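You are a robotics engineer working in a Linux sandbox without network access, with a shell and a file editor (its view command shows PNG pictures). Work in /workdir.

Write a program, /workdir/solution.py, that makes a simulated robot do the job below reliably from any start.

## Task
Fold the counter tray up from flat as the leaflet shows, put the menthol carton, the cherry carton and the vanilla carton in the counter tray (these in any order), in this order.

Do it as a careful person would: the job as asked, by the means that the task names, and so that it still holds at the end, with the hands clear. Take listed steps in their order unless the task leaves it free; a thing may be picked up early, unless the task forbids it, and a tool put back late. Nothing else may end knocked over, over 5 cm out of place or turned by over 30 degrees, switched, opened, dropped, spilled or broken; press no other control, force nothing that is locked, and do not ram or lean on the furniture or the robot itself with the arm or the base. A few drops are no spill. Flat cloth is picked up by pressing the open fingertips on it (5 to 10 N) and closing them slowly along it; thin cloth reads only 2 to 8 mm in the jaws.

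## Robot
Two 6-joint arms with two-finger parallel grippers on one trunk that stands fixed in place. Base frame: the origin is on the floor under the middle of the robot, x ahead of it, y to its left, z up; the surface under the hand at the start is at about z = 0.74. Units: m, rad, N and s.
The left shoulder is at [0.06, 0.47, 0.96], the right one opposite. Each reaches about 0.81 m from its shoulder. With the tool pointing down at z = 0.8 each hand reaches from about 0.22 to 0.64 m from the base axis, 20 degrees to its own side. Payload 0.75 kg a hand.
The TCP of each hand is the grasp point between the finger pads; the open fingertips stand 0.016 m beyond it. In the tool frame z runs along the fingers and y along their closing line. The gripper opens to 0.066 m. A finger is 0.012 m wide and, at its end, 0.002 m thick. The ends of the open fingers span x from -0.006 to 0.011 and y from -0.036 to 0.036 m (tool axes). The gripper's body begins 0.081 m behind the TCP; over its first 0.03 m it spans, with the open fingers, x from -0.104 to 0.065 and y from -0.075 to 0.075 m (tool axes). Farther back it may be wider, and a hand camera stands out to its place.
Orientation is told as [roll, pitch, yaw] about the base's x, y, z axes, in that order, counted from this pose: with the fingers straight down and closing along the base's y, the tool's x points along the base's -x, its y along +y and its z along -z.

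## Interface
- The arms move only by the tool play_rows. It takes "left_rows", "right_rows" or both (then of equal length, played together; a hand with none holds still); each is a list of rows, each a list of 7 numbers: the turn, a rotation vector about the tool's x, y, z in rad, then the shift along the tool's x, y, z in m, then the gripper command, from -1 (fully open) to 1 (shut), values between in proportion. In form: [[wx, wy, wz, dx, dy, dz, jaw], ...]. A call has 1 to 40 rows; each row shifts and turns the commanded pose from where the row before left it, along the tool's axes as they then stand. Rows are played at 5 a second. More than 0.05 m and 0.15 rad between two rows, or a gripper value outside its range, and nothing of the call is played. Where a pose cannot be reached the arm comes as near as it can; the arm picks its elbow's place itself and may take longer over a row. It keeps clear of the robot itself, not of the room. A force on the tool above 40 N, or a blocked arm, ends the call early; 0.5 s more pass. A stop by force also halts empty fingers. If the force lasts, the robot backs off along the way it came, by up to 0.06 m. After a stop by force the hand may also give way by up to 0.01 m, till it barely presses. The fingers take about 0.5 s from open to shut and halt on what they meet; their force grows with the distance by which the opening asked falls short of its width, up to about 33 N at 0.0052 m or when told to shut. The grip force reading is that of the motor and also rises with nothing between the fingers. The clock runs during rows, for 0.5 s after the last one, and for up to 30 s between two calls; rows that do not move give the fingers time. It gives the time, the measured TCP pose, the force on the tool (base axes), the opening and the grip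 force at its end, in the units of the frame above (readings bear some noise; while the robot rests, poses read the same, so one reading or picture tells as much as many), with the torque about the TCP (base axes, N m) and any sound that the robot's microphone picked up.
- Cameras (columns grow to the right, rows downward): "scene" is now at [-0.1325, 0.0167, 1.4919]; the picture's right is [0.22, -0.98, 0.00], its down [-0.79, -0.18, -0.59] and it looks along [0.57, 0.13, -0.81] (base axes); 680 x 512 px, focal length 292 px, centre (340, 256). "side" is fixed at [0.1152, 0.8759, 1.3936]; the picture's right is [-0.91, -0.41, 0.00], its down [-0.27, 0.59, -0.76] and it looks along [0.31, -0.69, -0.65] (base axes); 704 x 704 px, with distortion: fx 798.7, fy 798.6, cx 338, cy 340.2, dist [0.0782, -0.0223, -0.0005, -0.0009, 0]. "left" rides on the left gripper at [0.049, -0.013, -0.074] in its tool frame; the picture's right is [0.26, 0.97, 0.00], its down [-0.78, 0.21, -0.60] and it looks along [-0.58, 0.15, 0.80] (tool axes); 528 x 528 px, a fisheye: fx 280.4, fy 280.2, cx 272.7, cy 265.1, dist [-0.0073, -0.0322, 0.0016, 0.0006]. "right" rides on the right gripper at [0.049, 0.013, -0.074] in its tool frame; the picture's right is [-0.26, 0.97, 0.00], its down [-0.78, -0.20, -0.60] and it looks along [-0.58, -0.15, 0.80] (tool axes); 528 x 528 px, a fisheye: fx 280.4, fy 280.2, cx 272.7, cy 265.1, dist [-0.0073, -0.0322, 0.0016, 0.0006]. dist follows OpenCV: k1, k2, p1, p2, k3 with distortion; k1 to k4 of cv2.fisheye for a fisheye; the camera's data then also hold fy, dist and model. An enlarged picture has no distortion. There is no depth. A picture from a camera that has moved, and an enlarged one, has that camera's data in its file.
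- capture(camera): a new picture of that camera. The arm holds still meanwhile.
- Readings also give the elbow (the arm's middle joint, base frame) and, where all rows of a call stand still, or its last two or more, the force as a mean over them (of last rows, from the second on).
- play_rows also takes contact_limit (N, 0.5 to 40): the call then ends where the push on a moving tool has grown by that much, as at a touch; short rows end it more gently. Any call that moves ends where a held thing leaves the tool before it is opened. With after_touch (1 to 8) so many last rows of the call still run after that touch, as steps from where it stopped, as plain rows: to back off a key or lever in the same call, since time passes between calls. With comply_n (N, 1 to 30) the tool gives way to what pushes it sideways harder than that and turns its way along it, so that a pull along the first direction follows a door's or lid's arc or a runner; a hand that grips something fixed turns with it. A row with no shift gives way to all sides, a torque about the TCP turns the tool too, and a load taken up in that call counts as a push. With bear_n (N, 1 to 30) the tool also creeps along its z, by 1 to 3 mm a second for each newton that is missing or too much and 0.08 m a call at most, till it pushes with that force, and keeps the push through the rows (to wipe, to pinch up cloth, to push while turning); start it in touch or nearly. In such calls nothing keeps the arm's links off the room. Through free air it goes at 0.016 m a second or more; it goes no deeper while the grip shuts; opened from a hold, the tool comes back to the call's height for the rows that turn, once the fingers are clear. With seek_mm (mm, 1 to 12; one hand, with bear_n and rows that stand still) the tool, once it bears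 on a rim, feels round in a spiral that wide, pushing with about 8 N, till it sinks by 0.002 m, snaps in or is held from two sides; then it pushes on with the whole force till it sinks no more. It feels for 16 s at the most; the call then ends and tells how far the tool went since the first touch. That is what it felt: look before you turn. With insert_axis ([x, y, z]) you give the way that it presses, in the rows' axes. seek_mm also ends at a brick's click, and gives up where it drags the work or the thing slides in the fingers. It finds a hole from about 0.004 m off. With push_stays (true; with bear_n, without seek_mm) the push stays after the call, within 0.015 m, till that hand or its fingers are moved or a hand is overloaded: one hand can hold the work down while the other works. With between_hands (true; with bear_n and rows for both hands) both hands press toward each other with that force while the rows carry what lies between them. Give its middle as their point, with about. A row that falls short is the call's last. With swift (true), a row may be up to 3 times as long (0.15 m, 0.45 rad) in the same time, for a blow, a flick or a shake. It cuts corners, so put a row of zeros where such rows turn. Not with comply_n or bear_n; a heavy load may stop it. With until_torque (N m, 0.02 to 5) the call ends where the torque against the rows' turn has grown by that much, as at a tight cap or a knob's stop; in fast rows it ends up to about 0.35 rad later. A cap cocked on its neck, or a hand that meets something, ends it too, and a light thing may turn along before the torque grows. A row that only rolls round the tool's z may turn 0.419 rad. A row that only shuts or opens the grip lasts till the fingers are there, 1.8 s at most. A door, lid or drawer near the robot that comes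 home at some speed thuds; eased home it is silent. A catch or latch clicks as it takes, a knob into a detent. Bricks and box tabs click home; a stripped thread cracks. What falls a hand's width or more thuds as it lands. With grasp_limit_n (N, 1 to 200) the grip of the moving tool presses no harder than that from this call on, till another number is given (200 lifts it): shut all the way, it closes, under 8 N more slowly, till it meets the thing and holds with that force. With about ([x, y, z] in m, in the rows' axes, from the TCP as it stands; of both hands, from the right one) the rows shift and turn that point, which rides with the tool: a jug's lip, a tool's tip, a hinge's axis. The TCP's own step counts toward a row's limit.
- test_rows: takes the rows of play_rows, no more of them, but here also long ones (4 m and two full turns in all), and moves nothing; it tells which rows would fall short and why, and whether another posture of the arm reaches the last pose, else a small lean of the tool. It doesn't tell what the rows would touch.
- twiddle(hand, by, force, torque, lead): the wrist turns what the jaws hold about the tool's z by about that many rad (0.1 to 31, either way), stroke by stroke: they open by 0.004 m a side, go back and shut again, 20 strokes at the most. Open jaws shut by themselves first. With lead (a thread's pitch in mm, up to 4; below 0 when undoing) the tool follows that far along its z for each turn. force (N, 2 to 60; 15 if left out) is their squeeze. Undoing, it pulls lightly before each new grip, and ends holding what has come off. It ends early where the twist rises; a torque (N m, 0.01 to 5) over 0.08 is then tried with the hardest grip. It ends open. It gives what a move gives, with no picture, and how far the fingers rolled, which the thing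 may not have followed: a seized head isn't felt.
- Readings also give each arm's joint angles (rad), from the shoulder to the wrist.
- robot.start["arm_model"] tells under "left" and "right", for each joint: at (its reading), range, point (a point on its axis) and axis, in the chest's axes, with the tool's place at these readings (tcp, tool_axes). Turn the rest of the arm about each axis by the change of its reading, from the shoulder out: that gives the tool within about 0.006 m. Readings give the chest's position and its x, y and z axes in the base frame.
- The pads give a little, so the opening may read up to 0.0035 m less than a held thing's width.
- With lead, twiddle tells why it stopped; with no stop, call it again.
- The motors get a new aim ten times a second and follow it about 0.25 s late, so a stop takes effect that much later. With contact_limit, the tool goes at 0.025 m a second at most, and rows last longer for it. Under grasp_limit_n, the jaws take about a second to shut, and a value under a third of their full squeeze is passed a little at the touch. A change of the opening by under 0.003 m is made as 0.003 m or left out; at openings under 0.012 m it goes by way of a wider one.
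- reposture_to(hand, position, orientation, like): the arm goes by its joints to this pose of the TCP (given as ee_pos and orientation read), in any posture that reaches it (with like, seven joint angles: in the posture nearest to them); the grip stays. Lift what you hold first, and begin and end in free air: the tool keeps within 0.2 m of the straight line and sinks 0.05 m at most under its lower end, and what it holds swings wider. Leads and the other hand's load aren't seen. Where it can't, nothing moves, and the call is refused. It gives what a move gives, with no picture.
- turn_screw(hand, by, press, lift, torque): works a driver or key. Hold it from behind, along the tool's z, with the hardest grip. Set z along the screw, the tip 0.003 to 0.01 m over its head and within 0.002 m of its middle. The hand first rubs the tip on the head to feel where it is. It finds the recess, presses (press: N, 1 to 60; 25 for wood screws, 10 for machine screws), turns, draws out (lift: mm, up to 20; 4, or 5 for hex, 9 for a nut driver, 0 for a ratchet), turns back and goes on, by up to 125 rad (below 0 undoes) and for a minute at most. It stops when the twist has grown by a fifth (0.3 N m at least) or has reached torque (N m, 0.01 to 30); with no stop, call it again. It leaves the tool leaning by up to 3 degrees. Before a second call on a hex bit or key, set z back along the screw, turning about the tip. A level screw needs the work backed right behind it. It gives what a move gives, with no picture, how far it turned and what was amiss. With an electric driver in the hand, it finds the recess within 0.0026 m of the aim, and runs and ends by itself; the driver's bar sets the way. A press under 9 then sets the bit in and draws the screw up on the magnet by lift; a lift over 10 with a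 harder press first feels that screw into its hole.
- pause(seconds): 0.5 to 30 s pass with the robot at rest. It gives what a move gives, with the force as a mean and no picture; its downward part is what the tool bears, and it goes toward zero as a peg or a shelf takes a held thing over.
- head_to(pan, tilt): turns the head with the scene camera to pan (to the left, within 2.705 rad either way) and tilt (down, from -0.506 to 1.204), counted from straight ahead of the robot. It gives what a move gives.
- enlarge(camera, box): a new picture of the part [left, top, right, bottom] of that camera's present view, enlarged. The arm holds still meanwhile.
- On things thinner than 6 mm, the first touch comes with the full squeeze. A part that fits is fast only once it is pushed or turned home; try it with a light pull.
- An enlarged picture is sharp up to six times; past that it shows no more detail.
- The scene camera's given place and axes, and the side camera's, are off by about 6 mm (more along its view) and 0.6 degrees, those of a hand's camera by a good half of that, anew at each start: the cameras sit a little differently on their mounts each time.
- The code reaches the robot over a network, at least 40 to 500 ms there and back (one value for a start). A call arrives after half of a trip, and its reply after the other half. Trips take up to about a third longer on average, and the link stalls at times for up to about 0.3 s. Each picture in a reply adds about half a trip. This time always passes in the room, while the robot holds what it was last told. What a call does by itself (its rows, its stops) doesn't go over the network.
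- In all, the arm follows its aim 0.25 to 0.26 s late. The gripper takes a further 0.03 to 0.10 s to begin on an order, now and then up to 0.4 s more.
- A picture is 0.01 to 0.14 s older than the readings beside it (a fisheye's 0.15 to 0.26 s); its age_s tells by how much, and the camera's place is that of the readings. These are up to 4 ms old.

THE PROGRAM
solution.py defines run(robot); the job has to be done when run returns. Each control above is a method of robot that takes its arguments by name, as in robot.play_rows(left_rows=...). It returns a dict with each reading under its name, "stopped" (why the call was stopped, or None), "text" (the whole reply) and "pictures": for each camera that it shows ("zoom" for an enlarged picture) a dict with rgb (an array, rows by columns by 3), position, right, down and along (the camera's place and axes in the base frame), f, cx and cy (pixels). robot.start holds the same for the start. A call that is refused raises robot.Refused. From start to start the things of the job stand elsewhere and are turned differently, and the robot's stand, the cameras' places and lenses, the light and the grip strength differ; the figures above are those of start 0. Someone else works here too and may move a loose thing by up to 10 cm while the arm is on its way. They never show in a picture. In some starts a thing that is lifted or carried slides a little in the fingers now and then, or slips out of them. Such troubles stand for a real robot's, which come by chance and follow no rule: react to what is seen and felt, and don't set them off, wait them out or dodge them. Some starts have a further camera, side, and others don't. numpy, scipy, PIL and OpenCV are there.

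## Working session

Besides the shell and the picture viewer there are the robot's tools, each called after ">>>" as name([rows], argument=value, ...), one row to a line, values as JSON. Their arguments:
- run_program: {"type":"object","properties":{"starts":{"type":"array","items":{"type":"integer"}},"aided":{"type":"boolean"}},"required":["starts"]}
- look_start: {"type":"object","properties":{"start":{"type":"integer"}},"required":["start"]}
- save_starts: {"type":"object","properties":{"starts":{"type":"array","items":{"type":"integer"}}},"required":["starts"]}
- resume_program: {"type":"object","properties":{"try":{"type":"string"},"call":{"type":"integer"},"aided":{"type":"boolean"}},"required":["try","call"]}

Start 0 reads:
t: 0.0
left_ee_pos: [0.3535, 0.224, 1.0712]
left_orientation: [0.007, 0.011, 0.0]
left_force: [-0.5, 0.2, -0.2]
left_wrist_torque: [-0.01, -0.03, 0.02]
left_finger_gap: 0.066
left_finger_force: 0.0
left_joint angles: [0.696, 0.089, 0.0, 1.424, 0.002, 1.642, 0.696]
left_elbow: [0.126, 0.415, 1.254]
right_ee_pos: [0.285, -0.0537, 1.0678]
right_orientation: [-0.012, 0.007, 0.0]
right_force: [0.4, 1.2, 0.7]
right_wrist_torque: [-0.02, -0.01, 0.0]
right_finger_gap: 0.066
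right_finger_force: 0.1
right_joint angles: [1.075, 0.443, 0.0, 0.918, 0.002, 1.794, 1.073]
right_elbow: [0.147, -0.309, 1.205]
chest position: [0.0, -0.0001, 0.9601]
chest axes: [[1.0, 0.0, 0.0], [0.0, 1.0, 0.0], [0.0, 0.0, 1.0]]
head pan, tilt: [0.22, 0.946]
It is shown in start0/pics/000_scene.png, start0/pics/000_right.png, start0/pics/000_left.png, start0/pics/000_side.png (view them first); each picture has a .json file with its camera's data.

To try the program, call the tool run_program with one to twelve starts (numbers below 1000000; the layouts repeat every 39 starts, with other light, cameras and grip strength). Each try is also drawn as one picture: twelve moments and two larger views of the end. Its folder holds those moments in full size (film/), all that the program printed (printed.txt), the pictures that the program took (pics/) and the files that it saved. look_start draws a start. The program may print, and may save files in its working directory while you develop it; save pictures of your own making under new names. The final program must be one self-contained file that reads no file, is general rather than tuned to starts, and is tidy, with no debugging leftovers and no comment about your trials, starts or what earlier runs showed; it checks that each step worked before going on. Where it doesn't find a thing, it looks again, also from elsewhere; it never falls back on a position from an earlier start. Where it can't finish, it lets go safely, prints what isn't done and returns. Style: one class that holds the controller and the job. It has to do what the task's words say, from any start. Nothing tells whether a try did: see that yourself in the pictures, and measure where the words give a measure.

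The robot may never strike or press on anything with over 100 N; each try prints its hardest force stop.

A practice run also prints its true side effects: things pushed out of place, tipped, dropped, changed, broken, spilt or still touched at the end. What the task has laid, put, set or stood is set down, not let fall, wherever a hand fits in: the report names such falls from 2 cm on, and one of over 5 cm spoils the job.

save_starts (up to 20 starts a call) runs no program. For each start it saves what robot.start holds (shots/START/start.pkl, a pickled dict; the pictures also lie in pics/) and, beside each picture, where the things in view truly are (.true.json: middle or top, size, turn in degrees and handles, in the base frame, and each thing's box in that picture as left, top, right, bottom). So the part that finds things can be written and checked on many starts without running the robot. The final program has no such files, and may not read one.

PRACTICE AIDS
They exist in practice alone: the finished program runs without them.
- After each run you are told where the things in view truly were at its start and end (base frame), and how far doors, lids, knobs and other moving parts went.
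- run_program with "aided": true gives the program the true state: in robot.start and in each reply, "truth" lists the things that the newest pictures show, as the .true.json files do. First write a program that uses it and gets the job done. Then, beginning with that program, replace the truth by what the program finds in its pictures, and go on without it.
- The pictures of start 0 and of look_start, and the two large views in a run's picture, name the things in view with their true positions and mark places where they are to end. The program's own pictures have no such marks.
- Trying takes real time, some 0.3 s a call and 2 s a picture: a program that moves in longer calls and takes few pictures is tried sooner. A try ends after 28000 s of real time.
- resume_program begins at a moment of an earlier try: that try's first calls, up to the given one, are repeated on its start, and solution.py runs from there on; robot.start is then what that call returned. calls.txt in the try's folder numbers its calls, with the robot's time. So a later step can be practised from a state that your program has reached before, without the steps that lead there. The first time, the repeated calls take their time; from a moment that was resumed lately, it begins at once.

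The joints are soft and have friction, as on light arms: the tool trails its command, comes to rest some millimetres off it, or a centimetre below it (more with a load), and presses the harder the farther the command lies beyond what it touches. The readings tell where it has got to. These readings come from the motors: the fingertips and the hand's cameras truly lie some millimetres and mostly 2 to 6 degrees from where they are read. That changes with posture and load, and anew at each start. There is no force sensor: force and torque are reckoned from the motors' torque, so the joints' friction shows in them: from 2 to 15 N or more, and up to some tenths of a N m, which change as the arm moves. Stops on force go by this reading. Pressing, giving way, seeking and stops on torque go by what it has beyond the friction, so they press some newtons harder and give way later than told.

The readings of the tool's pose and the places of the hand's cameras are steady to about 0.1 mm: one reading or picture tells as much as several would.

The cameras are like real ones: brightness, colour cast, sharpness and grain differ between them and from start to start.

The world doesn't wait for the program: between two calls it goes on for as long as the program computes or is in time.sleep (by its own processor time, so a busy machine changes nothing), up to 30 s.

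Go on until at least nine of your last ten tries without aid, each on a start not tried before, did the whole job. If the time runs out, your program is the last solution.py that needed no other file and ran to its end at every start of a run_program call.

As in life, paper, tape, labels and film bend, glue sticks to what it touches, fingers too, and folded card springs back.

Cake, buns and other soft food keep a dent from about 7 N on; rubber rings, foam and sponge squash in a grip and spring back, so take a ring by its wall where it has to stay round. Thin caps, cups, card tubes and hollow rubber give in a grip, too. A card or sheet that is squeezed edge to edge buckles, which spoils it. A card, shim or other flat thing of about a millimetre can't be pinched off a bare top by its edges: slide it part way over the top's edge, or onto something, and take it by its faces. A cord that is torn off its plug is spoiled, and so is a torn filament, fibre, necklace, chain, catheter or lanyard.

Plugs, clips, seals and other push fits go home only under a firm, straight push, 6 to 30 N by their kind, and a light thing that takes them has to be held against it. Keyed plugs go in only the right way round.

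```bash
cd /workdir; ls -laR . | head -50; for f in start0/pics/*.json; do echo $f; cat $f; echo; done; nproc; free -g; python3 -V
```

```text
.:
total 16
drwxr-xr-x  4 agent agent 4096 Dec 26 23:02 .
drwxr-xr-x 22 root  root  4096 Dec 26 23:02 ..
drwxr-xr-x  2 agent agent 4096 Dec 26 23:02 pics
drwxr-xr-x  3 agent agent 4096 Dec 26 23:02 start0

./pics:
total 8
drwxr-xr-x 2 agent agent 4096 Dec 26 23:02 .
drwxr-xr-x 4 agent agent 4096 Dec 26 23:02 ..

./start0:
total 12
drwxr-xr-x 3 agent agent 4096 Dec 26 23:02 .
drwxr-xr-x 4 agent agent 4096 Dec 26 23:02 ..
drwxr-xr-x 2 agent agent 4096 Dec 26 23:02 pics

./start0/pics:
total 1912
drwxr-xr-x 2 agent agent   4096 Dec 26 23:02 .
drwxr-xr-x 3 agent agent   4096 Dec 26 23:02 ..
-rw-r--r-- 1 agent agent    275 Jan  1  1970 000_left.json
-rw-r--r-- 1 agent agent 368348 Jan  1  1970 000_left.png
-rw-r--r-- 1 agent agent    272 Jan  1  1970 000_right.json
-rw-r--r-- 1 agent agent 347722 Jan  1  1970 000_right.png
-rw-r--r-- 1 agent agent    197 Jan  1  1970 000_scene.json
-rw-r--r-- 1 agent agent 493912 Jan  1  1970 000_scene.png
-rw-r--r-- 1 agent agent    279 Jan  1  1970 000_side.json
-rw-r--r-- 1 agent agent 720146 Jan  1  1970 000_side.png
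start0/pics/000_left.json
{"position": [0.3065, 0.2109, 1.1462], "right": [-0.2566, 0.9664, 0.0115], "down": [0.7817, 0.2006, 0.5906], "along": [0.5685, 0.1605, -0.8069], "f": 280.4, "cx": 272.7, "cy": 265.1, "fy": 280.2, "dist": [-0.0073, -0.0322, 0.0016, 0.0006], "model": "fisheye", "age_s": 0.208}
start0/pics/000_right.json
{"position": [0.2371, -0.041, 1.1438], "right": [0.2546, 0.967, -0.012], "down": [0.78, -0.198, 0.5936], "along": [0.5717, -0.1605, -0.8046], "f": 280.4, "cx": 272.7, "cy": 265.1, "fy": 280.2, "dist": [-0.0073, -0.0322, 0.0016, 0.0006], "model": "fisheye", "age_s": 0.214}
start0/pics/000_scene.json
{"position": [-0.1325, 0.0167, 1.4919], "right": [0.2187, -0.9758, 0.0], "down": [-0.7913, -0.1773, -0.5852], "along": [0.571, 0.128, -0.8109], "f": 292.1, "cx": 340.0, "cy": 256.0, "age_s": 0.066}
start0/pics/000_side.json
{"position": [0.1152, 0.8759, 1.3936], "right": [-0.9124, -0.4093, 0.0], "down": [-0.2666, 0.5942, -0.7588], "along": [0.3106, -0.6924, -0.6513], "f": 798.7, "cx": 338.0, "cy": 340.2, "fy": 798.6, "dist": [0.0782, -0.0223, -0.0005, -0.0009, 0], "model": "radial", "age_s": 0.069}
2
               total        used        free      shared  buff/cache   available
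Mem:               3           0           3           0           0           3
Swap:              0           0           0
Python 3.13.15
```

View /workdir/start0/pics/000_scene.png

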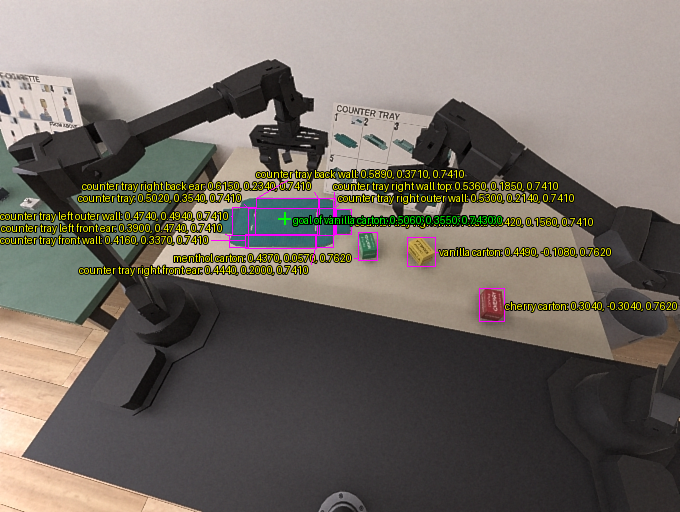

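View /workdir/start0/pics/000_side.png

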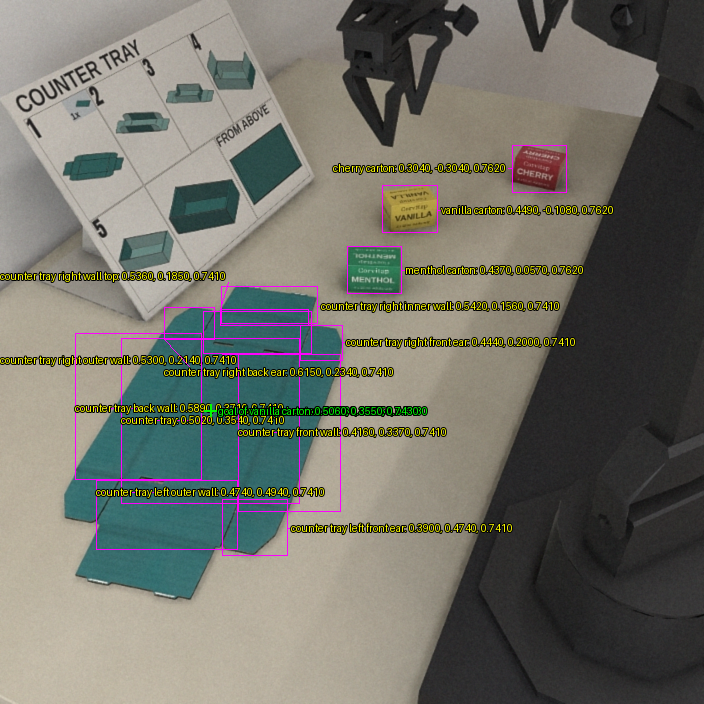

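View /workdir/start0/pics/000_left.png

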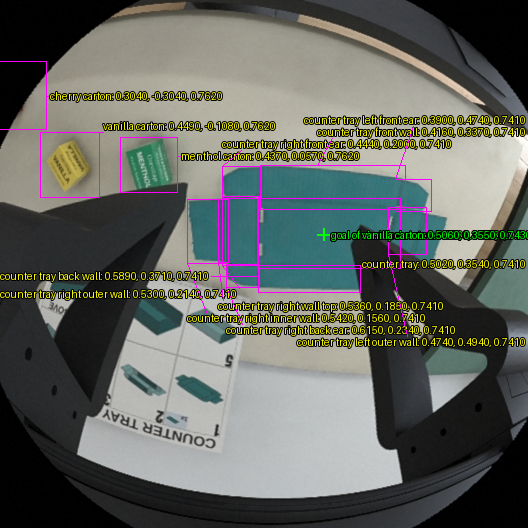

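View /workdir/start0/pics/000_right.png

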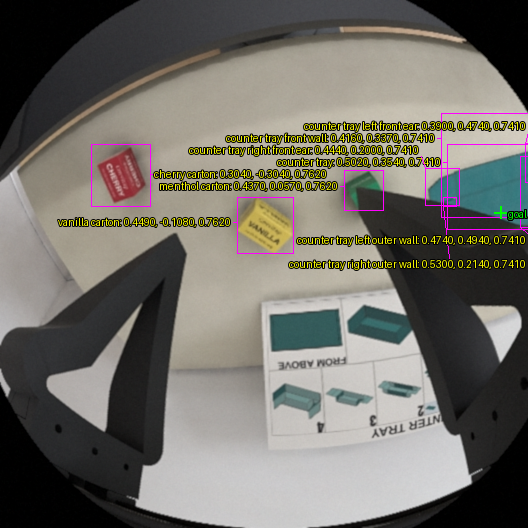

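>>> save_starts(starts=[0,1,2,3,4,5,6,7,8,9,10,11,12,13,14,15,16,17,18,19])

```text
shots/0: start.pkl, pics/000_scene.true.json, pics/000_right.true.json, pics/000_left.true.json, pics/000_side.true.json
shots/1: start.pkl, pics/000_scene.true.json, pics/000_right.true.json, pics/000_left.true.json, pics/000_side.true.json
shots/2: start.pkl, pics/000_scene.true.json, pics/000_right.true.json, pics/000_left.true.json, pics/000_side.true.json
shots/3: start.pkl, pics/000_scene.true.json, pics/000_right.true.json, pics/000_left.true.json, pics/000_side.true.json
shots/4: start.pkl, pics/000_scene.true.json, pics/000_right.true.json, pics/000_left.true.json, pics/000_side.true.json
shots/5: start.pkl, pics/000_scene.true.json, pics/000_right.true.json, pics/000_left.true.json, pics/000_side.true.json
shots/6: start.pkl, pics/000_scene.true.json, pics/000_right.true.json, pics/000_left.true.json, pics/000_side.true.json
shots/7: start.pkl, pics/000_scene.true.json, pics/000_right.true.json, pics/000_left.true.json, pics/000_side.true.json
shots/8: start.pkl, pics/000_scene.true.json, pics/000_right.true.json, pics/000_left.true.json, pics/000_side.true.json
shots/9: start.pkl, pics/000_scene.true.json, pics/000_right.true.json, pics/000_left.true.json, pics/000_side.true.json
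shots/10: start.pkl, pics/000_scene.true.json, pics/000_right.true.json, pics/000_left.true.json, pics/000_side.true.json
shots/11: start.pkl, pics/000_scene.true.json, pics/000_right.true.json, pics/000_left.true.json, pics/000_side.true.json
shots/12: start.pkl, pics/000_scene.true.json, pics/000_right.true.json, pics/000_left.true.json, pics/000_side.true.json
shots/13: start.pkl, pics/000_scene.true.json, pics/000_right.true.json, pics/000_left.true.json, pics/000_side.true.json
shots/14: start.pkl, pics/000_scene.true.json, pics/000_right.true.json, pics/000_left.true.json, pics/000_side.true.json
shots/15: start.pkl, pics/000_scene.true.json, pics/000_right.true.json, pics/000_left.true.json, pics/000_side.true.json
shots/16: start.pkl, pics/000_scene.true.json, pics/000_right.true.json, pics/000_left.true.json, pics/000_side.true.json
shots/17: start.pkl, pics/000_scene.true.json, pics/000_right.true.json, pics/000_left.true.json, pics/000_side.true.json
shots/18: start.pkl, pics/000_scene.true.json, pics/000_right.true.json, pics/000_left.true.json, pics/000_side.true.json
shots/19: start.pkl, pics/000_scene.true.json, pics/000_right.true.json, pics/000_left.true.json, pics/000_side.true.json
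```

>>> save_starts(starts=[20,21,22,23,24,25,26,27,28,29,30,31,32,33,34,35,36,37,38])

```text
shots/20: start.pkl, pics/000_scene.true.json, pics/000_right.true.json, pics/000_left.true.json, pics/000_side.true.json
shots/21: start.pkl, pics/000_scene.true.json, pics/000_right.true.json, pics/000_left.true.json, pics/000_side.true.json
shots/22: start.pkl, pics/000_scene.true.json, pics/000_right.true.json, pics/000_left.true.json, pics/000_side.true.json
shots/23: start.pkl, pics/000_scene.true.json, pics/000_right.true.json, pics/000_left.true.json, pics/000_side.true.json
shots/24: start.pkl, pics/000_scene.true.json, pics/000_right.true.json, pics/000_left.true.json, pics/000_side.true.json
shots/25: start.pkl, pics/000_scene.true.json, pics/000_right.true.json, pics/000_left.true.json, pics/000_side.true.json
shots/26: start.pkl, pics/000_scene.true.json, pics/000_right.true.json, pics/000_left.true.json, pics/000_side.true.json
shots/27: start.pkl, pics/000_scene.true.json, pics/000_right.true.json, pics/000_left.true.json, pics/000_side.true.json
shots/28: start.pkl, pics/000_scene.true.json, pics/000_right.true.json, pics/000_left.true.json, pics/000_side.true.json
shots/29: start.pkl, pics/000_scene.true.json, pics/000_right.true.json, pics/000_left.true.json, pics/000_side.true.json
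shots/30: start.pkl, pics/000_scene.true.json, pics/000_right.true.json, pics/000_left.true.json, pics/000_side.true.json
shots/31: start.pkl, pics/000_scene.true.json, pics/000_right.true.json, pics/000_left.true.json, pics/000_side.true.json
shots/32: start.pkl, pics/000_scene.true.json, pics/000_right.true.json, pics/000_left.true.json, pics/000_side.true.json
shots/33: start.pkl, pics/000_scene.true.json, pics/000_right.true.json, pics/000_left.true.json, pics/000_side.true.json
shots/34: start.pkl, pics/000_scene.true.json, pics/000_right.true.json, pics/000_left.true.json, pics/000_side.true.json
shots/35: start.pkl, pics/000_scene.true.json, pics/000_right.true.json, pics/000_left.true.json, pics/000_side.true.json
shots/36: start.pkl, pics/000_scene.true.json, pics/000_right.true.json, pics/000_left.true.json, pics/000_side.true.json
shots/37: start.pkl, pics/000_scene.true.json, pics/000_right.true.json, pics/000_left.true.json, pics/000_side.true.json
shots/38: start.pkl, pics/000_scene.true.json, pics/000_right.true.json, pics/000_left.true.json, pics/000_side.true.json
```

```bash
cd /workdir; ls shots/0 shots/0/pics; cat shots/0/pics/000_scene.true.json; echo; python3 -c "
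import pickle,pprint
d=pickle.load(open('shots/0/start.pkl','rb'))
for k,v in d.items():
    if k=='pictures':
        for c,p in v.items(): print(c,{a:(b if a!='rgb' else b.shape) for a,b in p.items()})
    else: print(k,repr(v))
"; pip list 2>/dev/null
```

```text
shots/0:
pics
start.pkl

shots/0/pics:
000_left.json
000_left.png
000_left.true.json
000_right.json
000_right.png
000_right.true.json
000_scene.json
000_scene.png
000_scene.true.json
000_side.json
000_side.png
000_side.true.json
{"time_s": 0.0, "things": [{"name": "counter tray", "centre": [0.502, 0.354, 0.741], "size": [0.231, 0.123, 0.003], "yaw": -79.0, "tilt": 0, "foot_top_z": [0.74, 0.743], "box": [248, 208, 319, 235]}, {"name": "menthol carton", "centre": [0.437, 0.057, 0.762], "size": [0.07, 0.044, 0.044], "yaw": 22.0, "tilt": 0, "foot_top_z": [0.74, 0.784], "box": [358, 232, 377, 260]}, {"name": "counter tray inside", "top": [0.506, 0.355, 0.743], "size": [0.187, 0.096], "yaw": -79.0}, {"name": "cherry carton", "centre": [0.304, -0.304, 0.762], "size": [0.07, 0.044, 0.044], "yaw": -1.0, "tilt": 0, "foot_top_z": [0.74, 0.784], "box": [479, 288, 504, 321]}, {"name": "vanilla carton", "centre": [0.449, -0.108, 0.762], "size": [0.07, 0.044, 0.044], "yaw": 39.0, "tilt": 0, "foot_top_z": [0.74, 0.784], "box": [407, 237, 435, 266]}, {"name": "counter tray right front ear", "centre": [0.444, 0.2, 0.741], "handles": [[0.453, 0.179, 0.741]], "moves": "turns", "axis": [-0.98, -0.2, 0.0], "pivot": [0.437, 0.226, 0.741], "now": 0.0, "shut_open": [90.0, 0.0], "box": [315, 235, 333, 247]}, {"name": "counter tray front wall", "centre": [0.416, 0.337, 0.741], "moves": "turns", "axis": [-0.2, 0.98, 0.0], "pivot": [0.442, 0.342, 0.741], "now": 0.0, "shut_open": [90.0, 0.0], "box": [245, 234, 316, 248]}, {"name": "counter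 tray right outer wall", "centre": [0.53, 0.214, 0.741], "moves": "turns", "axis": [-0.98, -0.2, 0.0], "pivot": [0.525, 0.24, 0.741], "now": 0.0, "shut_open": [90.0, 0.0], "box": [317, 208, 334, 235]}, {"name": "counter tray right wall top", "centre": [0.536, 0.185, 0.741], "moves": "turns", "axis": [-0.98, -0.2, 0.0], "pivot": [0.535, 0.188, 0.741], "now": 0.0, "shut_open": [90.0, 0.0], "box": [333, 209, 336, 234]}, {"name": "counter tray right inner wall", "centre": [0.542, 0.156, 0.741], "handles": [[0.545, 0.138, 0.741]], "moves": "turns", "axis": [-0.98, -0.2, 0.0], "pivot": [0.537, 0.182, 0.741], "now": 0.0, "shut_open": [90.0, 0.0], "box": [335, 209, 351, 234]}, {"name": "counter tray left front ear", "centre": [0.39, 0.474, 0.741], "handles": [[0.389, 0.496, 0.741]], "moves": "turns", "axis": [0.98, 0.2, 0.0], "pivot": [0.393, 0.447, 0.741], "now": 0.0, "shut_open": [90.0, 0.0], "box": [229, 235, 248, 247]}, {"name": "counter tray right back ear", "centre": [0.615, 0.234, 0.741], "handles": [[0.615, 0.211, 0.741]], "moves": "turns", "axis": [-0.98, -0.2, 0.0], "pivot": [0.611, 0.261, 0.741], "now": 0.0, "shut_open": [90.0, 0.0], "box": [318, 198, 335, 208]}, {"name": "counter tray back wall", "centre": [0.589, 0.371, 0.741], "moves": "turns", "axis": [0.2, -0.98, 0.0], "pivot": [0.562, 0.366, 0.741], "now": 0.0, "shut_open": [90.0, 0.0], "box": [256, 198, 319, 208]}, {"name": "counter tray left outer wall", "centre": [0.474, 0.494, 0.741], "moves": "turns", "axis": [0.98, 0.2, 0.0], "pivot": [0.479, 0.467, 0.741], "now": 0.0, "shut_open": [90.0, 0.0], "box": [232, 207, 255, 235]}]}
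stopped None
text 't: 0.0\nleft_ee_pos: [0.3535, 0.224, 1.0712]\nleft_orientation: [0.007, 0.011, 0.0]\nleft_force: [-0.5, 0.2, -0.2]\nleft_wrist_torque: [-0.01, -0.03, 0.02]\nleft_finger_gap: 0.066\nleft_finger_force: 0.0\nleft_joint angles: [0.696, 0.089, 0.0, 1.424, 0.002, 1.642, 0.696]\nleft_elbow: [0.126, 0.415, 1.254]\nright_ee_pos: [0.285, -0.0537, 1.0678]\nright_orientation: [-0.012, 0.007, 0.0]\nright_force: [0.4, 1.2, 0.7]\nright_wrist_torque: [-0.02, -0.01, 0.0]\nright_finger_gap: 0.066\nright_finger_force: 0.1\nright_joint angles: [1.075, 0.443, 0.0, 0.918, 0.002, 1.794, 1.073]\nright_elbow: [0.147, -0.309, 1.205]\nchest position: [0.0, -0.0001, 0.9601]\nchest axes: [[1.0, 0.0, 0.0], [0.0, 1.0, 0.0], [0.0, 0.0, 1.0]]\nhead pan, tilt: [0.22, 0.946]'
t 0.0
left_ee_pos [0.3535, 0.224, 1.0712]
left_orientation [0.007, 0.011, 0.0]
left_force [-0.5, 0.2, -0.2]
left_wrist_torque [-0.01, -0.03, 0.02]
left_finger_gap 0.066
left_finger_force 0.0
left_joint angles [0.696, 0.089, 0.0, 1.424, 0.002, 1.642, 0.696]
left_elbow [0.126, 0.415, 1.254]
right_ee_pos [0.285, -0.0537, 1.0678]
right_orientation [-0.012, 0.007, 0.0]
right_force [0.4, 1.2, 0.7]
right_wrist_torque [-0.02, -0.01, 0.0]
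right_finger_gap 0.066
right_finger_force 0.1
right_joint angles [1.075, 0.443, 0.0, 0.918, 0.002, 1.794, 1.073]
right_elbow [0.147, -0.309, 1.205]
chest position [0.0, -0.0001, 0.9601]
chest axes [[1.0, 0.0, 0.0], [0.0, 1.0, 0.0], [0.0, 0.0, 1.0]]
head pan, tilt [0.22, 0.946]
scene {'position': array([-0.1325,  0.0167,  1.4919]), 'right': array([ 0.2187, -0.9758,  0.    ]), 'down': array([-0.7913, -0.1773, -0.5852]), 'along': array([ 0.571 ,  0.128 , -0.8109]), 'f': 292.1, 'cx': 340.0, 'cy': 256.0, 'age_s': 0.066, 'rgb': (512, 680, 3)}
right {'position': array([ 0.2371, -0.041 ,  1.1438]), 'right': array([ 0.2546,  0.967 , -0.012 ]), 'down': array([ 0.78  , -0.198 ,  0.5936]), 'along': array([ 0.5717, -0.1605, -0.8046]), 'f': 280.4, 'cx': 272.7, 'cy': 265.1, 'fy': 280.2, 'dist': array([-0.0073, -0.0322,  0.0016,  0.0006]), 'model': 'fisheye', 'age_s': 0.214, 'rgb': (528, 528, 3)}
left {'position': array([0.3065, 0.2109, 1.1462]), 'right': array([-0.2566,  0.9664,  0.0115]), 'down': array([0.7817, 0.2006, 0.5906]), 'along': array([ 0.5685,  0.1605, -0.8069]), 'f': 280.4, 'cx': 272.7, 'cy': 265.1, 'fy': 280.2, 'dist': array([-0.0073, -0.0322,  0.0016,  0.0006]), 'model': 'fisheye', 'age_s': 0.208, 'rgb': (528, 528, 3)}
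side {'position': array([0.1152, 0.8759, 1.3936]), 'right': array([-0.9124, -0.4093,  0.    ]), 'down': array([-0.2666,  0.5942, -0.7588]), 'along': array([ 0.3106, -0.6924, -0.6513]), 'f': 798.7, 'cx': 338.0, 'cy': 340.2, 'fy': 798.6, 'dist': array([ 0.0782, -0.0223, -0.0005, -0.0009,  0.    ]), 'model': 'radial', 'age_s': 0.069, 'rgb': (704, 704, 3)}
arm_model {'left': {'at': [0.69726, 0.08884, 0.00017, 1.42384, 0.00157, 1.64201, 0.69656], 'range': [[-3.05433, 3.05433], [-1.81514, 1.22173], [0.0, 0.0], [0.03491, 3.10669], [-3.05433, 3.05433], [-1.8326, 2.19911], [-3.05433, 3.05433]], 'point': [[0.06, 0.47, -0.048], [0.06, 0.47, 0.0], [0.06, 0.47, 0.0], [0.1259, 0.4148, 0.2935], [0.2789, 0.2866, 0.3052], [0.3555, 0.2225, 0.311], [0.3543, 0.2233, 0.2062]], 'axis': [[0.0, 0.0, -1.0], [0.6421, 0.7667, 0.0], [0.0, 0.0, 0.0], [0.6421, 0.7667, 0.0], [-0.7654, 0.641, -0.0581], [0.6421, 0.7666, -0.0015], [0.011, -0.0072, 0.9999]], 'slides': [False, False, False, False, False, False, False], 'tcp': [0.3534, 0.224, 0.1112], 'tool_axes': [[-0.9999, -0.0001, 0.0102], [-0.0001, 1.0, 0.0072], [-0.0102, 0.0072, -0.9999]]}, 'right': {'at': [1.07495, 0.44384, 0.0, 0.91822, 0.00087, 1.79402, 1.07355], 'range': [[-3.05433, 3.05433], [-1.81514, 1.22173], [0.0, 0.0], [0.03491, 3.10669], [-3.05433, 3.05433], [-1.8326, 2.19911], [-3.05433, 3.05433]], 'point': [[0.06, -0.47, -0.0481], [0.06, -0.47, 0.0], [0.06, -0.47, 0.0], [0.1469, -0.3094, 0.2454], [0.2399, -0.1373, 0.2868], [0.2865, -0.0512, 0.3075], [0.2857, -0.0525, 0.2028]], 'axis': [[0.0, 0.0, 1.0], [-0.8796, 0.4757, 0.0], [0.0, 0.0, 0.0], [-0.8796, 0.4757, 0.0], [0.4654, 0.8605, 0.2072], [-0.8797, 0.4756, 0.0009], [-0.0078, -0.0124, -0.9999]], 'slides': [False, False, False, False, False, False, False], 'tcp': [0.285, -0.0537, 0.1078],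 'tool_axes': [[-1.0, -0.0008, 0.007], [-0.0009, 0.9999, -0.0124], [-0.007, -0.0124, -0.9999]]}}
```

```bash
cd /workdir; cat > summ.py <<'E'
import json,glob,pickle
for s in range(39):
    th={}
    for f in glob.glob(f'shots/{s}/pics/*.true.json'):
        for t in json.load(open(f))['things']: th[t['name']]=t
    d=pickle.load(open(f'shots/{s}/start.pkl','rb'))
    t=th.get('counter tray')
    print(s,'tray',t['centre'],t['size'],t['yaw'],'side' in d, d['chest position'], d['left_ee_pos'],d['right_ee_pos'],d['head pan, tilt'])
    print('    ',[(n.split()[0],th[n]['centre'],th[n]['size'],th[n]['yaw']) for n in th if 'counter' not in n])
E
python3 summ.py; python3 - <<'E'
import importlib
for m in ['numpy','scipy','cv2','PIL','matplotlib','mujoco','skimage','torch','sklearn']:
    try: print(m, importlib.import_module(m).__version__)
    except Exception as e: print(m,'no')
E
```

```text
0 tray [0.502, 0.354, 0.741] [0.231, 0.123, 0.003] -79.0 False [0.0, -0.0001, 0.9601] [0.3535, 0.224, 1.0712] [0.285, -0.0537, 1.0678] [0.22, 0.946]
     [('menthol', [0.437, 0.057, 0.762], [0.07, 0.044, 0.044], 22.0), ('cherry', [0.304, -0.304, 0.762], [0.07, 0.044, 0.044], -1.0), ('vanilla', [0.449, -0.108, 0.762], [0.07, 0.044, 0.044], 39.0)]
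1 tray [0.277, 0.052, 0.741] [0.231, 0.123, 0.003] -95.0 False [-0.0, 0.0, 0.9602] [0.3202, 0.1519, 1.0365] [0.2802, -0.0748, 1.039] [0.117, 1.08]
     [('menthol', [0.516, 0.354, 0.762], [0.07, 0.044, 0.044], -119.0), ('cherry', [0.507, -0.03, 0.762], [0.07, 0.044, 0.044], 69.0), ('vanilla', [0.354, -0.364, 0.762], [0.07, 0.044, 0.044], -63.0)]
2 tray [0.484, -0.003, 0.741] [0.231, 0.123, 0.003] 108.0 False [-0.0001, -0.0, 0.96] [0.2764, 0.0889, 1.0693] [0.4073, -0.284, 0.9677] [0.091, 0.927]
     [('menthol', [0.541, 0.3, 0.762], [0.07, 0.044, 0.044], 19.0), ('cherry', [0.502, -0.316, 0.762], [0.07, 0.044, 0.044], -114.0), ('vanilla', [0.366, -0.315, 0.762], [0.07, 0.044, 0.044], -19.0)]
3 tray [0.397, 0.087, 0.741] [0.231, 0.123, 0.003] 91.0 False [0.0001, -0.0001, 0.9599] [0.3623, 0.2082, 1.0207] [0.3297, -0.1275, 0.9998] [-0.112, 0.859]
     [('menthol', [0.468, 0.365, 0.762], [0.07, 0.044, 0.044], -32.0), ('cherry', [0.533, -0.284, 0.762], [0.07, 0.044, 0.044], 166.0), ('vanilla', [0.426, -0.271, 0.762], [0.07, 0.044, 0.044], -174.0)]
4 tray [0.373, -0.052, 0.741] [0.231, 0.123, 0.003] -116.0 False [-0.0001, -0.0001, 0.9601] [0.347, 0.0708, 0.9861] [0.3659, -0.2017, 0.974] [-0.115, 0.908]
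     [('menthol', [0.539, 0.32, 0.762], [0.07, 0.044, 0.044], -3.0), ('cherry', [0.313, -0.359, 0.762], [0.07, 0.044, 0.044], -147.0), ('vanilla', [0.432, -0.253, 0.762], [0.07, 0.044, 0.044], 65.0)]
5 tray [0.428, 0.083, 0.741] [0.231, 0.123, 0.003] 90.0 False [0.0001, -0.0002, 0.96] [0.3505, 0.2281, 0.9739] [0.275, -0.0922, 1.0586] [0.126, 1.035]
     [('menthol', [0.563, 0.406, 0.762], [0.07, 0.044, 0.044], 69.0), ('cherry', [0.547, -0.184, 0.762], [0.07, 0.044, 0.044], -170.0), ('vanilla', [0.656, -0.18, 0.762], [0.07, 0.044, 0.044], -92.0)]
6 tray [0.454, -0.076, 0.741] [0.231, 0.123, 0.003] 70.0 False [0.0001, 0.0, 0.96] [0.282, 0.0694, 1.0712] [0.4399, -0.3406, 1.0298] [-0.213, 1.019]
     [('menthol', [0.392, 0.346, 0.762], [0.07, 0.044, 0.044], 48.0), ('cherry', [0.474, -0.414, 0.762], [0.07, 0.044, 0.044], -85.0), ('vanilla', [0.556, -0.327, 0.762], [0.07, 0.044, 0.044], 176.0)]
7 tray [0.414, -0.098, 0.741] [0.231, 0.123, 0.003] -100.0 False [0.0001, 0.0, 0.9601] [0.3472, 0.0708, 1.0396] [0.4176, -0.3705, 1.0351] [-0.255, 0.909]
     [('menthol', [0.443, 0.253, 0.762], [0.07, 0.044, 0.044], -43.0), ('cherry', [0.635, -0.367, 0.762], [0.07, 0.044, 0.044], -59.0), ('vanilla', [0.438, -0.375, 0.762], [0.07, 0.044, 0.044], 141.0)]
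8 tray [0.432, -0.061, 0.741] [0.231, 0.123, 0.003] 103.0 False [0.0, 0.0001, 0.96] [0.3524, 0.0372, 1.0125] [0.3757, -0.2559, 1.0614] [-0.133, 1.133]
     [('menthol', [0.498, 0.326, 0.762], [0.07, 0.044, 0.044], 114.0), ('cherry', [0.34, -0.433, 0.762], [0.07, 0.044, 0.044], -57.0), ('vanilla', [0.443, -0.426, 0.762], [0.07, 0.044, 0.044], -90.0)]
9 tray [0.369, -0.022, 0.741] [0.231, 0.123, 0.003] -112.0 False [-0.0001, 0.0001, 0.96] [0.2854, 0.0537, 1.0455] [0.363, -0.2079, 1.02] [-0.147, 0.946]
     [('menthol', [0.416, 0.26, 0.762], [0.07, 0.044, 0.044], -6.0), ('cherry', [0.524, -0.283, 0.762], [0.07, 0.044, 0.044], -21.0), ('vanilla', [0.312, -0.308, 0.762], [0.07, 0.044, 0.044], -29.0)]
10 tray [0.465, -0.06, 0.741] [0.231, 0.123, 0.003] 115.0 False [-0.0001, 0.0, 0.9601] [0.3357, 0.113, 1.0298] [0.3782, -0.1787, 0.9902] [0.122, 0.913]
     [('menthol', [0.502, 0.412, 0.762], [0.07, 0.044, 0.044], -85.0), ('cherry', [0.627, -0.285, 0.762], [0.07, 0.044, 0.044], -143.0), ('vanilla', [0.483, -0.341, 0.762], [0.07, 0.044, 0.044], -174.0)]
11 tray [0.532, 0.048, 0.741] [0.231, 0.123, 0.003] 86.0 False [0.0, -0.0, 0.96] [0.3932, 0.1437, 0.9748] [0.334, -0.1189, 1.0542] [-0.033, 1.03]
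     [('menthol', [0.61, 0.351, 0.762], [0.07, 0.044, 0.044], -54.0), ('cherry', [0.426, -0.292, 0.762], [0.07, 0.044, 0.044], -79.0), ('vanilla', [0.327, -0.181, 0.762], [0.07, 0.044, 0.044], 29.0)]
12 tray [0.323, 0.044, 0.741] [0.231, 0.123, 0.003] -124.0 False [-0.0, 0.0, 0.9597] [0.3405, 0.097, 0.9822] [0.3265, -0.1372, 1.0481] [0.089, 0.99]
     [('menthol', [0.419, 0.364, 0.762], [0.07, 0.044, 0.044], -131.0), ('cherry', [0.54, -0.259, 0.762], [0.07, 0.044, 0.044], -137.0), ('vanilla', [0.371, -0.319, 0.762], [0.07, 0.044, 0.044], 75.0)]
13 tray [0.386, 0.096, 0.741] [0.231, 0.123, 0.003] -97.0 False [0.0001, 0.0001, 0.9598] [0.3401, 0.2444, 1.0738] [0.3443, -0.0811, 1.0204] [0.284, 0.81]
     [('menthol', [0.632, 0.387, 0.762], [0.07, 0.044, 0.044], 39.0), ('cherry', [0.66, -0.123, 0.762], [0.07, 0.044, 0.044], 148.0), ('vanilla', [0.45, -0.188, 0.762], [0.07, 0.044, 0.044], -56.0)]
14 tray [0.291, -0.067, 0.741] [0.231, 0.123, 0.003] -70.0 False [-0.0, 0.0, 0.9601] [0.3523, 0.0339, 0.9958] [0.3942, -0.4186, 0.9883] [-0.159, 1.089]
     [('menthol', [0.436, 0.209, 0.762], [0.07, 0.044, 0.044], 9.0), ('cherry', [0.334, -0.387, 0.762], [0.07, 0.044, 0.044], 48.0), ('vanilla', [0.488, -0.312, 0.762], [0.07, 0.044, 0.044], 163.0)]
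15 tray [0.418, -0.033, 0.741] [0.231, 0.123, 0.003] -61.0 False [0.0001, 0.0001, 0.9601] [0.3455, 0.0767, 0.9888] [0.3544, -0.2221, 1.0101] [0.084, 0.998]
     [('menthol', [0.398, 0.413, 0.762], [0.07, 0.044, 0.044], -21.0), ('cherry', [0.306, -0.412, 0.762], [0.07, 0.044, 0.044], 165.0), ('vanilla', [0.338, -0.27, 0.762], [0.07, 0.044, 0.044], 10.0)]
16 tray [0.361, -0.025, 0.741] [0.231, 0.123, 0.003] -112.0 False [0.0001, 0.0002, 0.9602] [0.3426, 0.0887, 1.0133] [0.4329, -0.3524, 1.015] [-0.159, 1.042]
     [('menthol', [0.633, 0.103, 0.762], [0.07, 0.044, 0.044], -95.0), ('cherry', [0.563, -0.22, 0.762], [0.07, 0.044, 0.044], -24.0), ('vanilla', [0.379, -0.357, 0.762], [0.07, 0.044, 0.044], -64.0)]
17 tray [0.48, 0.045, 0.741] [0.231, 0.123, 0.003] -104.0 False [0.0001, 0.0, 0.9601] [0.332, 0.1251, 1.0279] [0.38, -0.1751, 0.9834] [0.01, 0.682]
     [('menthol', [0.657, 0.367, 0.762], [0.07, 0.044, 0.044], 169.0), ('cherry', [0.647, -0.263, 0.762], [0.07, 0.044, 0.044], 108.0), ('vanilla', [0.414, -0.341, 0.762], [0.07, 0.044, 0.044], 123.0)]
18 tray [0.44, 0.015, 0.741] [0.231, 0.123, 0.003] -99.0 False [-0.0, -0.0, 0.9599] [0.3276, 0.1348, 1.0072] [0.2662, -0.1148, 1.0747] [-0.073, 0.918]
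     [('menthol', [0.444, 0.349, 0.762], [0.07, 0.044, 0.044], 77.0), ('cherry', [0.642, -0.195, 0.762], [0.07, 0.044, 0.044], -173.0), ('vanilla', [0.404, -0.429, 0.762], [0.07, 0.044, 0.044], 106.0)]
19 tray [0.452, -0.035, 0.741] [0.231, 0.123, 0.003] 62.0 False [0.0, -0.0001, 0.96] [0.3485, 0.0646, 1.0252] [0.403, -0.2906, 1.0605] [-0.258, 0.894]
     [('menthol', [0.651, 0.206, 0.762], [0.07, 0.044, 0.044], 151.0), ('cherry', [0.616, -0.38, 0.762], [0.07, 0.044, 0.044], 114.0), ('vanilla', [0.37, -0.341, 0.762], [0.07, 0.044, 0.044], 62.0)]
20 tray [0.301, 0.021, 0.741] [0.231, 0.123, 0.003] 60.0 False [-0.0, -0.0, 0.9601] [0.3431, 0.0883, 0.9859] [0.4215, -0.3073, 1.0069] [-0.119, 1.103]
     [('menthol', [0.364, 0.279, 0.762], [0.07, 0.044, 0.044], -142.0), ('cherry', [0.393, -0.432, 0.762], [0.07, 0.044, 0.044], -140.0), ('vanilla', [0.499, -0.185, 0.762], [0.07, 0.044, 0.044], 112.0)]
21 tray [0.37, -0.042, 0.741] [0.231, 0.123, 0.003] -83.0 False [-0.0002, 0.0, 0.9599] [0.3507, 0.0497, 1.0186] [0.366, -0.2026, 1.0126] [-0.164, 0.937]
     [('menthol', [0.639, 0.3, 0.762], [0.07, 0.044, 0.044], -30.0), ('cherry', [0.391, -0.408, 0.762], [0.07, 0.044, 0.044], -68.0), ('vanilla', [0.566, -0.286, 0.762], [0.07, 0.044, 0.044], 30.0)]
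22 tray [0.437, -0.113, 0.741] [0.231, 0.123, 0.003] -62.0 False [0.0, 0.0, 0.9599] [0.3475, 0.0691, 0.9779] [0.3332, -0.3137, 0.9907] [-0.03, 0.93]
     [('menthol', [0.304, 0.281, 0.762], [0.07, 0.044, 0.044], -51.0), ('cherry', [0.314, -0.33, 0.762], [0.07, 0.044, 0.044], -163.0), ('vanilla', [0.577, -0.4, 0.762], [0.07, 0.044, 0.044], -28.0)]
23 tray [0.388, -0.103, 0.741] [0.231, 0.123, 0.003] 104.0 False [-0.0001, -0.0002, 0.9601] [0.3464, 0.0726, 0.9905] [0.3684, -0.3332, 0.9979] [-0.265, 0.81]
     [('menthol', [0.58, 0.22, 0.762], [0.07, 0.044, 0.044], -27.0), ('cherry', [0.647, -0.31, 0.762], [0.07, 0.044, 0.044], 152.0), ('vanilla', [0.361, -0.373, 0.762], [0.07, 0.044, 0.044], 98.0)]
24 tray [0.356, -0.016, 0.741] [0.231, 0.123, 0.003] -141.0 False [-0.0001, -0.0, 0.96] [0.342, 0.0907, 0.9911] [0.3995, -0.2346, 0.9891] [-0.003, 1.065]
     [('menthol', [0.508, 0.364, 0.762], [0.07, 0.044, 0.044], -9.0), ('cherry', [0.429, -0.262, 0.762], [0.07, 0.044, 0.044], 85.0), ('vanilla', [0.303, -0.272, 0.762], [0.07, 0.044, 0.044], 174.0)]
25 tray [0.514, 0.049, 0.741] [0.231, 0.123, 0.003] -108.0 False [-0.0, -0.0, 0.96] [0.3819, 0.1692, 0.973] [0.3741, -0.1864, 0.988] [-0.141, 0.979]
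     [('menthol', [0.414, 0.286, 0.762], [0.07, 0.044, 0.044], 51.0), ('cherry', [0.321, -0.09, 0.762], [0.07, 0.044, 0.044], 172.0), ('vanilla', [0.542, -0.339, 0.762], [0.07, 0.044, 0.044], 43.0)]
26 tray [0.307, 0.025, 0.741] [0.231, 0.123, 0.003] 91.0 False [0.0002, -0.0002, 0.9601] [0.3335, 0.12, 1.0345] [0.3561, -0.2198, 0.9862] [0.075, 1.04]
     [('menthol', [0.42, 0.388, 0.762], [0.07, 0.044, 0.044], 135.0), ('cherry', [0.474, -0.293, 0.762], [0.07, 0.044, 0.044], 78.0), ('vanilla', [0.354, -0.288, 0.762], [0.07, 0.044, 0.044], -134.0)]
27 tray [0.319, 0.015, 0.741] [0.231, 0.123, 0.003] -80.0 False [-0.0, -0.0002, 0.9599] [0.334, 0.1174, 1.0267] [0.4679, -0.3377, 1.0021] [-0.204, 1.103]
     [('menthol', [0.485, 0.224, 0.762], [0.07, 0.044, 0.044], 153.0), ('cherry', [0.481, -0.221, 0.762], [0.07, 0.044, 0.044], -19.0), ('vanilla', [0.449, -0.344, 0.762], [0.07, 0.044, 0.044], 138.0)]
28 tray [0.432, 0.044, 0.741] [0.231, 0.123, 0.003] -63.0 False [0.0001, -0.0001, 0.9601] [0.3244, 0.1434, 1.0395] [0.4195, -0.2455, 0.9986] [0.188, 0.829]
     [('menthol', [0.621, 0.286, 0.762], [0.07, 0.044, 0.044], -35.0), ('cherry', [0.304, -0.276, 0.762], [0.07, 0.044, 0.044], 2.0), ('vanilla', [0.451, -0.239, 0.762], [0.07, 0.044, 0.044], 151.0)]
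29 tray [0.372, 0.0, 0.741] [0.231, 0.123, 0.003] 77.0 False [0.0001, 0.0001, 0.9599] [0.381, 0.172, 0.9895] [0.3826, -0.2226, 1.0284] [0.082, 0.831]
     [('menthol', [0.413, 0.395, 0.762], [0.07, 0.044, 0.044], 30.0), ('cherry', [0.514, -0.253, 0.762], [0.07, 0.044, 0.044], -61.0), ('vanilla', [0.424, -0.241, 0.762], [0.07, 0.044, 0.044], -179.0)]
30 tray [0.501, -0.033, 0.741] [0.231, 0.123, 0.003] -76.0 False [0.0, 0.0001, 0.96] [0.386, 0.1601, 0.9688] [0.3134, -0.1647, 1.0416] [-0.089, 0.935]
     [('menthol', [0.57, 0.308, 0.762], [0.07, 0.044, 0.044], 69.0), ('cherry', [0.614, -0.325, 0.762], [0.07, 0.044, 0.044], -20.0), ('vanilla', [0.296, -0.152, 0.762], [0.07, 0.044, 0.044], -124.0)]
31 tray [0.362, -0.005, 0.741] [0.231, 0.123, 0.003] 145.0 False [0.0, 0.0001, 0.9601] [0.3493, 0.0572, 1.0014] [0.3594, -0.2135, 1.0016] [-0.073, 1.105]
     [('menthol', [0.447, 0.291, 0.762], [0.07, 0.044, 0.044], 140.0), ('cherry', [0.509, -0.393, 0.762], [0.07, 0.044, 0.044], 64.0), ('vanilla', [0.323, -0.29, 0.762], [0.07, 0.044, 0.044], -29.0)]
32 tray [0.449, 0.042, 0.741] [0.231, 0.123, 0.003] -93.0 False [0.0001, 0.0001, 0.96] [0.3883, 0.1561, 0.9825] [0.3682, -0.1982, 1.0166] [0.113, 1.07]
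     [('menthol', [0.436, 0.339, 0.762], [0.07, 0.044, 0.044], -152.0), ('cherry', [0.539, -0.28, 0.762], [0.07, 0.044, 0.044], 152.0), ('vanilla', [0.345, -0.265, 0.762], [0.07, 0.044, 0.044], 62.0)]
33 tray [0.383, 0.014, 0.741] [0.231, 0.123, 0.003] 88.0 False [-0.0001, 0.0002, 0.96] [0.3816, 0.1709, 0.9792] [0.3552, -0.2213, 1.0609] [-0.098, 0.836]
     [('menthol', [0.546, 0.413, 0.762], [0.07, 0.044, 0.044], -117.0), ('cherry', [0.604, -0.29, 0.762], [0.07, 0.044, 0.044], 134.0), ('vanilla', [0.396, -0.309, 0.762], [0.07, 0.044, 0.044], -142.0)]
34 tray [0.351, -0.113, 0.741] [0.231, 0.123, 0.003] -100.0 False [-0.0001, -0.0001, 0.9598] [0.3445, 0.0819, 0.9818] [0.3559, -0.221, 1.0633] [0.192, 0.846]
     [('menthol', [0.455, 0.332, 0.762], [0.07, 0.044, 0.044], -129.0), ('cherry', [0.526, -0.27, 0.762], [0.07, 0.044, 0.044], 90.0), ('vanilla', [0.606, -0.238, 0.762], [0.07, 0.044, 0.044], -133.0)]
35 tray [0.42, -0.008, 0.741] [0.231, 0.123, 0.003] 120.0 False [0.0001, -0.0001, 0.9599] [0.399, 0.124, 0.9685] [0.3568, -0.2186, 0.97] [-0.119, 0.815]
     [('menthol', [0.403, 0.336, 0.762], [0.07, 0.044, 0.044], 138.0), ('cherry', [0.497, -0.284, 0.762], [0.07, 0.044, 0.044], -141.0), ('vanilla', [0.349, -0.291, 0.762], [0.07, 0.044, 0.044], 112.0)]
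36 tray [0.408, -0.069, 0.741] [0.231, 0.123, 0.003] -92.0 False [-0.0002, 0.0, 0.96] [0.3503, 0.0553, 1.0297] [0.3676, -0.3785, 1.061] [-0.319, 0.922]
     [('menthol', [0.446, 0.241, 0.762], [0.07, 0.044, 0.044], -121.0), ('cherry', [0.466, -0.369, 0.762], [0.07, 0.044, 0.044], 151.0), ('vanilla', [0.276, -0.406, 0.762], [0.07, 0.044, 0.044], -90.0)]
37 tray [0.308, -0.054, 0.741] [0.231, 0.123, 0.003] 105.0 False [-0.0, -0.0, 0.9601] [0.2869, 0.0453, 1.0709] [0.3598, -0.2726, 0.9921] [-0.024, 1.068]
     [('menthol', [0.297, 0.293, 0.762], [0.07, 0.044, 0.044], 4.0), ('cherry', [0.498, -0.329, 0.762], [0.07, 0.044, 0.044], -6.0), ('vanilla', [0.363, -0.431, 0.762], [0.07, 0.044, 0.044], 136.0)]
38 tray [0.398, 0.028, 0.741] [0.231, 0.123, 0.003] 63.0 False [0.0, 0.0001, 0.96] [0.3326, 0.122, 1.0344] [0.3306, -0.1262, 1.0054] [0.215, 0.986]
     [('menthol', [0.47, 0.325, 0.762], [0.07, 0.044, 0.044], 18.0), ('cherry', [0.606, -0.186, 0.762], [0.07, 0.044, 0.044], -62.0), ('vanilla', [0.343, -0.235, 0.762], [0.07, 0.044, 0.044], -24.0)]
numpy 2.3.5
scipy 1.16.1
cv2 4.12.0
PIL 12.3.0
matplotlib no
mujoco 3.10.0
skimage no
torch no
sklearn no
```

```bash
cd /workdir; mkdir -p v; python3 - <<'E'
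import cv2,numpy as np
ims=[cv2.imread(f'shots/{s}/pics/000_scene.png') for s in range(12)]
ims=[cv2.resize(i,(680,512)) for i in ims]
g=np.vstack([np.hstack(ims[i*3:i*3+3]) for i in range(4)])
cv2.imwrite('v/a.png',g)
im=cv2.imread('shots/0/pics/000_side.png')
cv2.imwrite('v/b.png',cv2.resize(im[0:330,0:330],None,fx=4,fy=4,interpolation=cv2.INTER_CUBIC))
cv2.imwrite('v/c.png',cv2.resize(im[270:620,40:370],None,fx=4,fy=4,interpolation=cv2.INTER_CUBIC))
E
```

```text
(no output)
```

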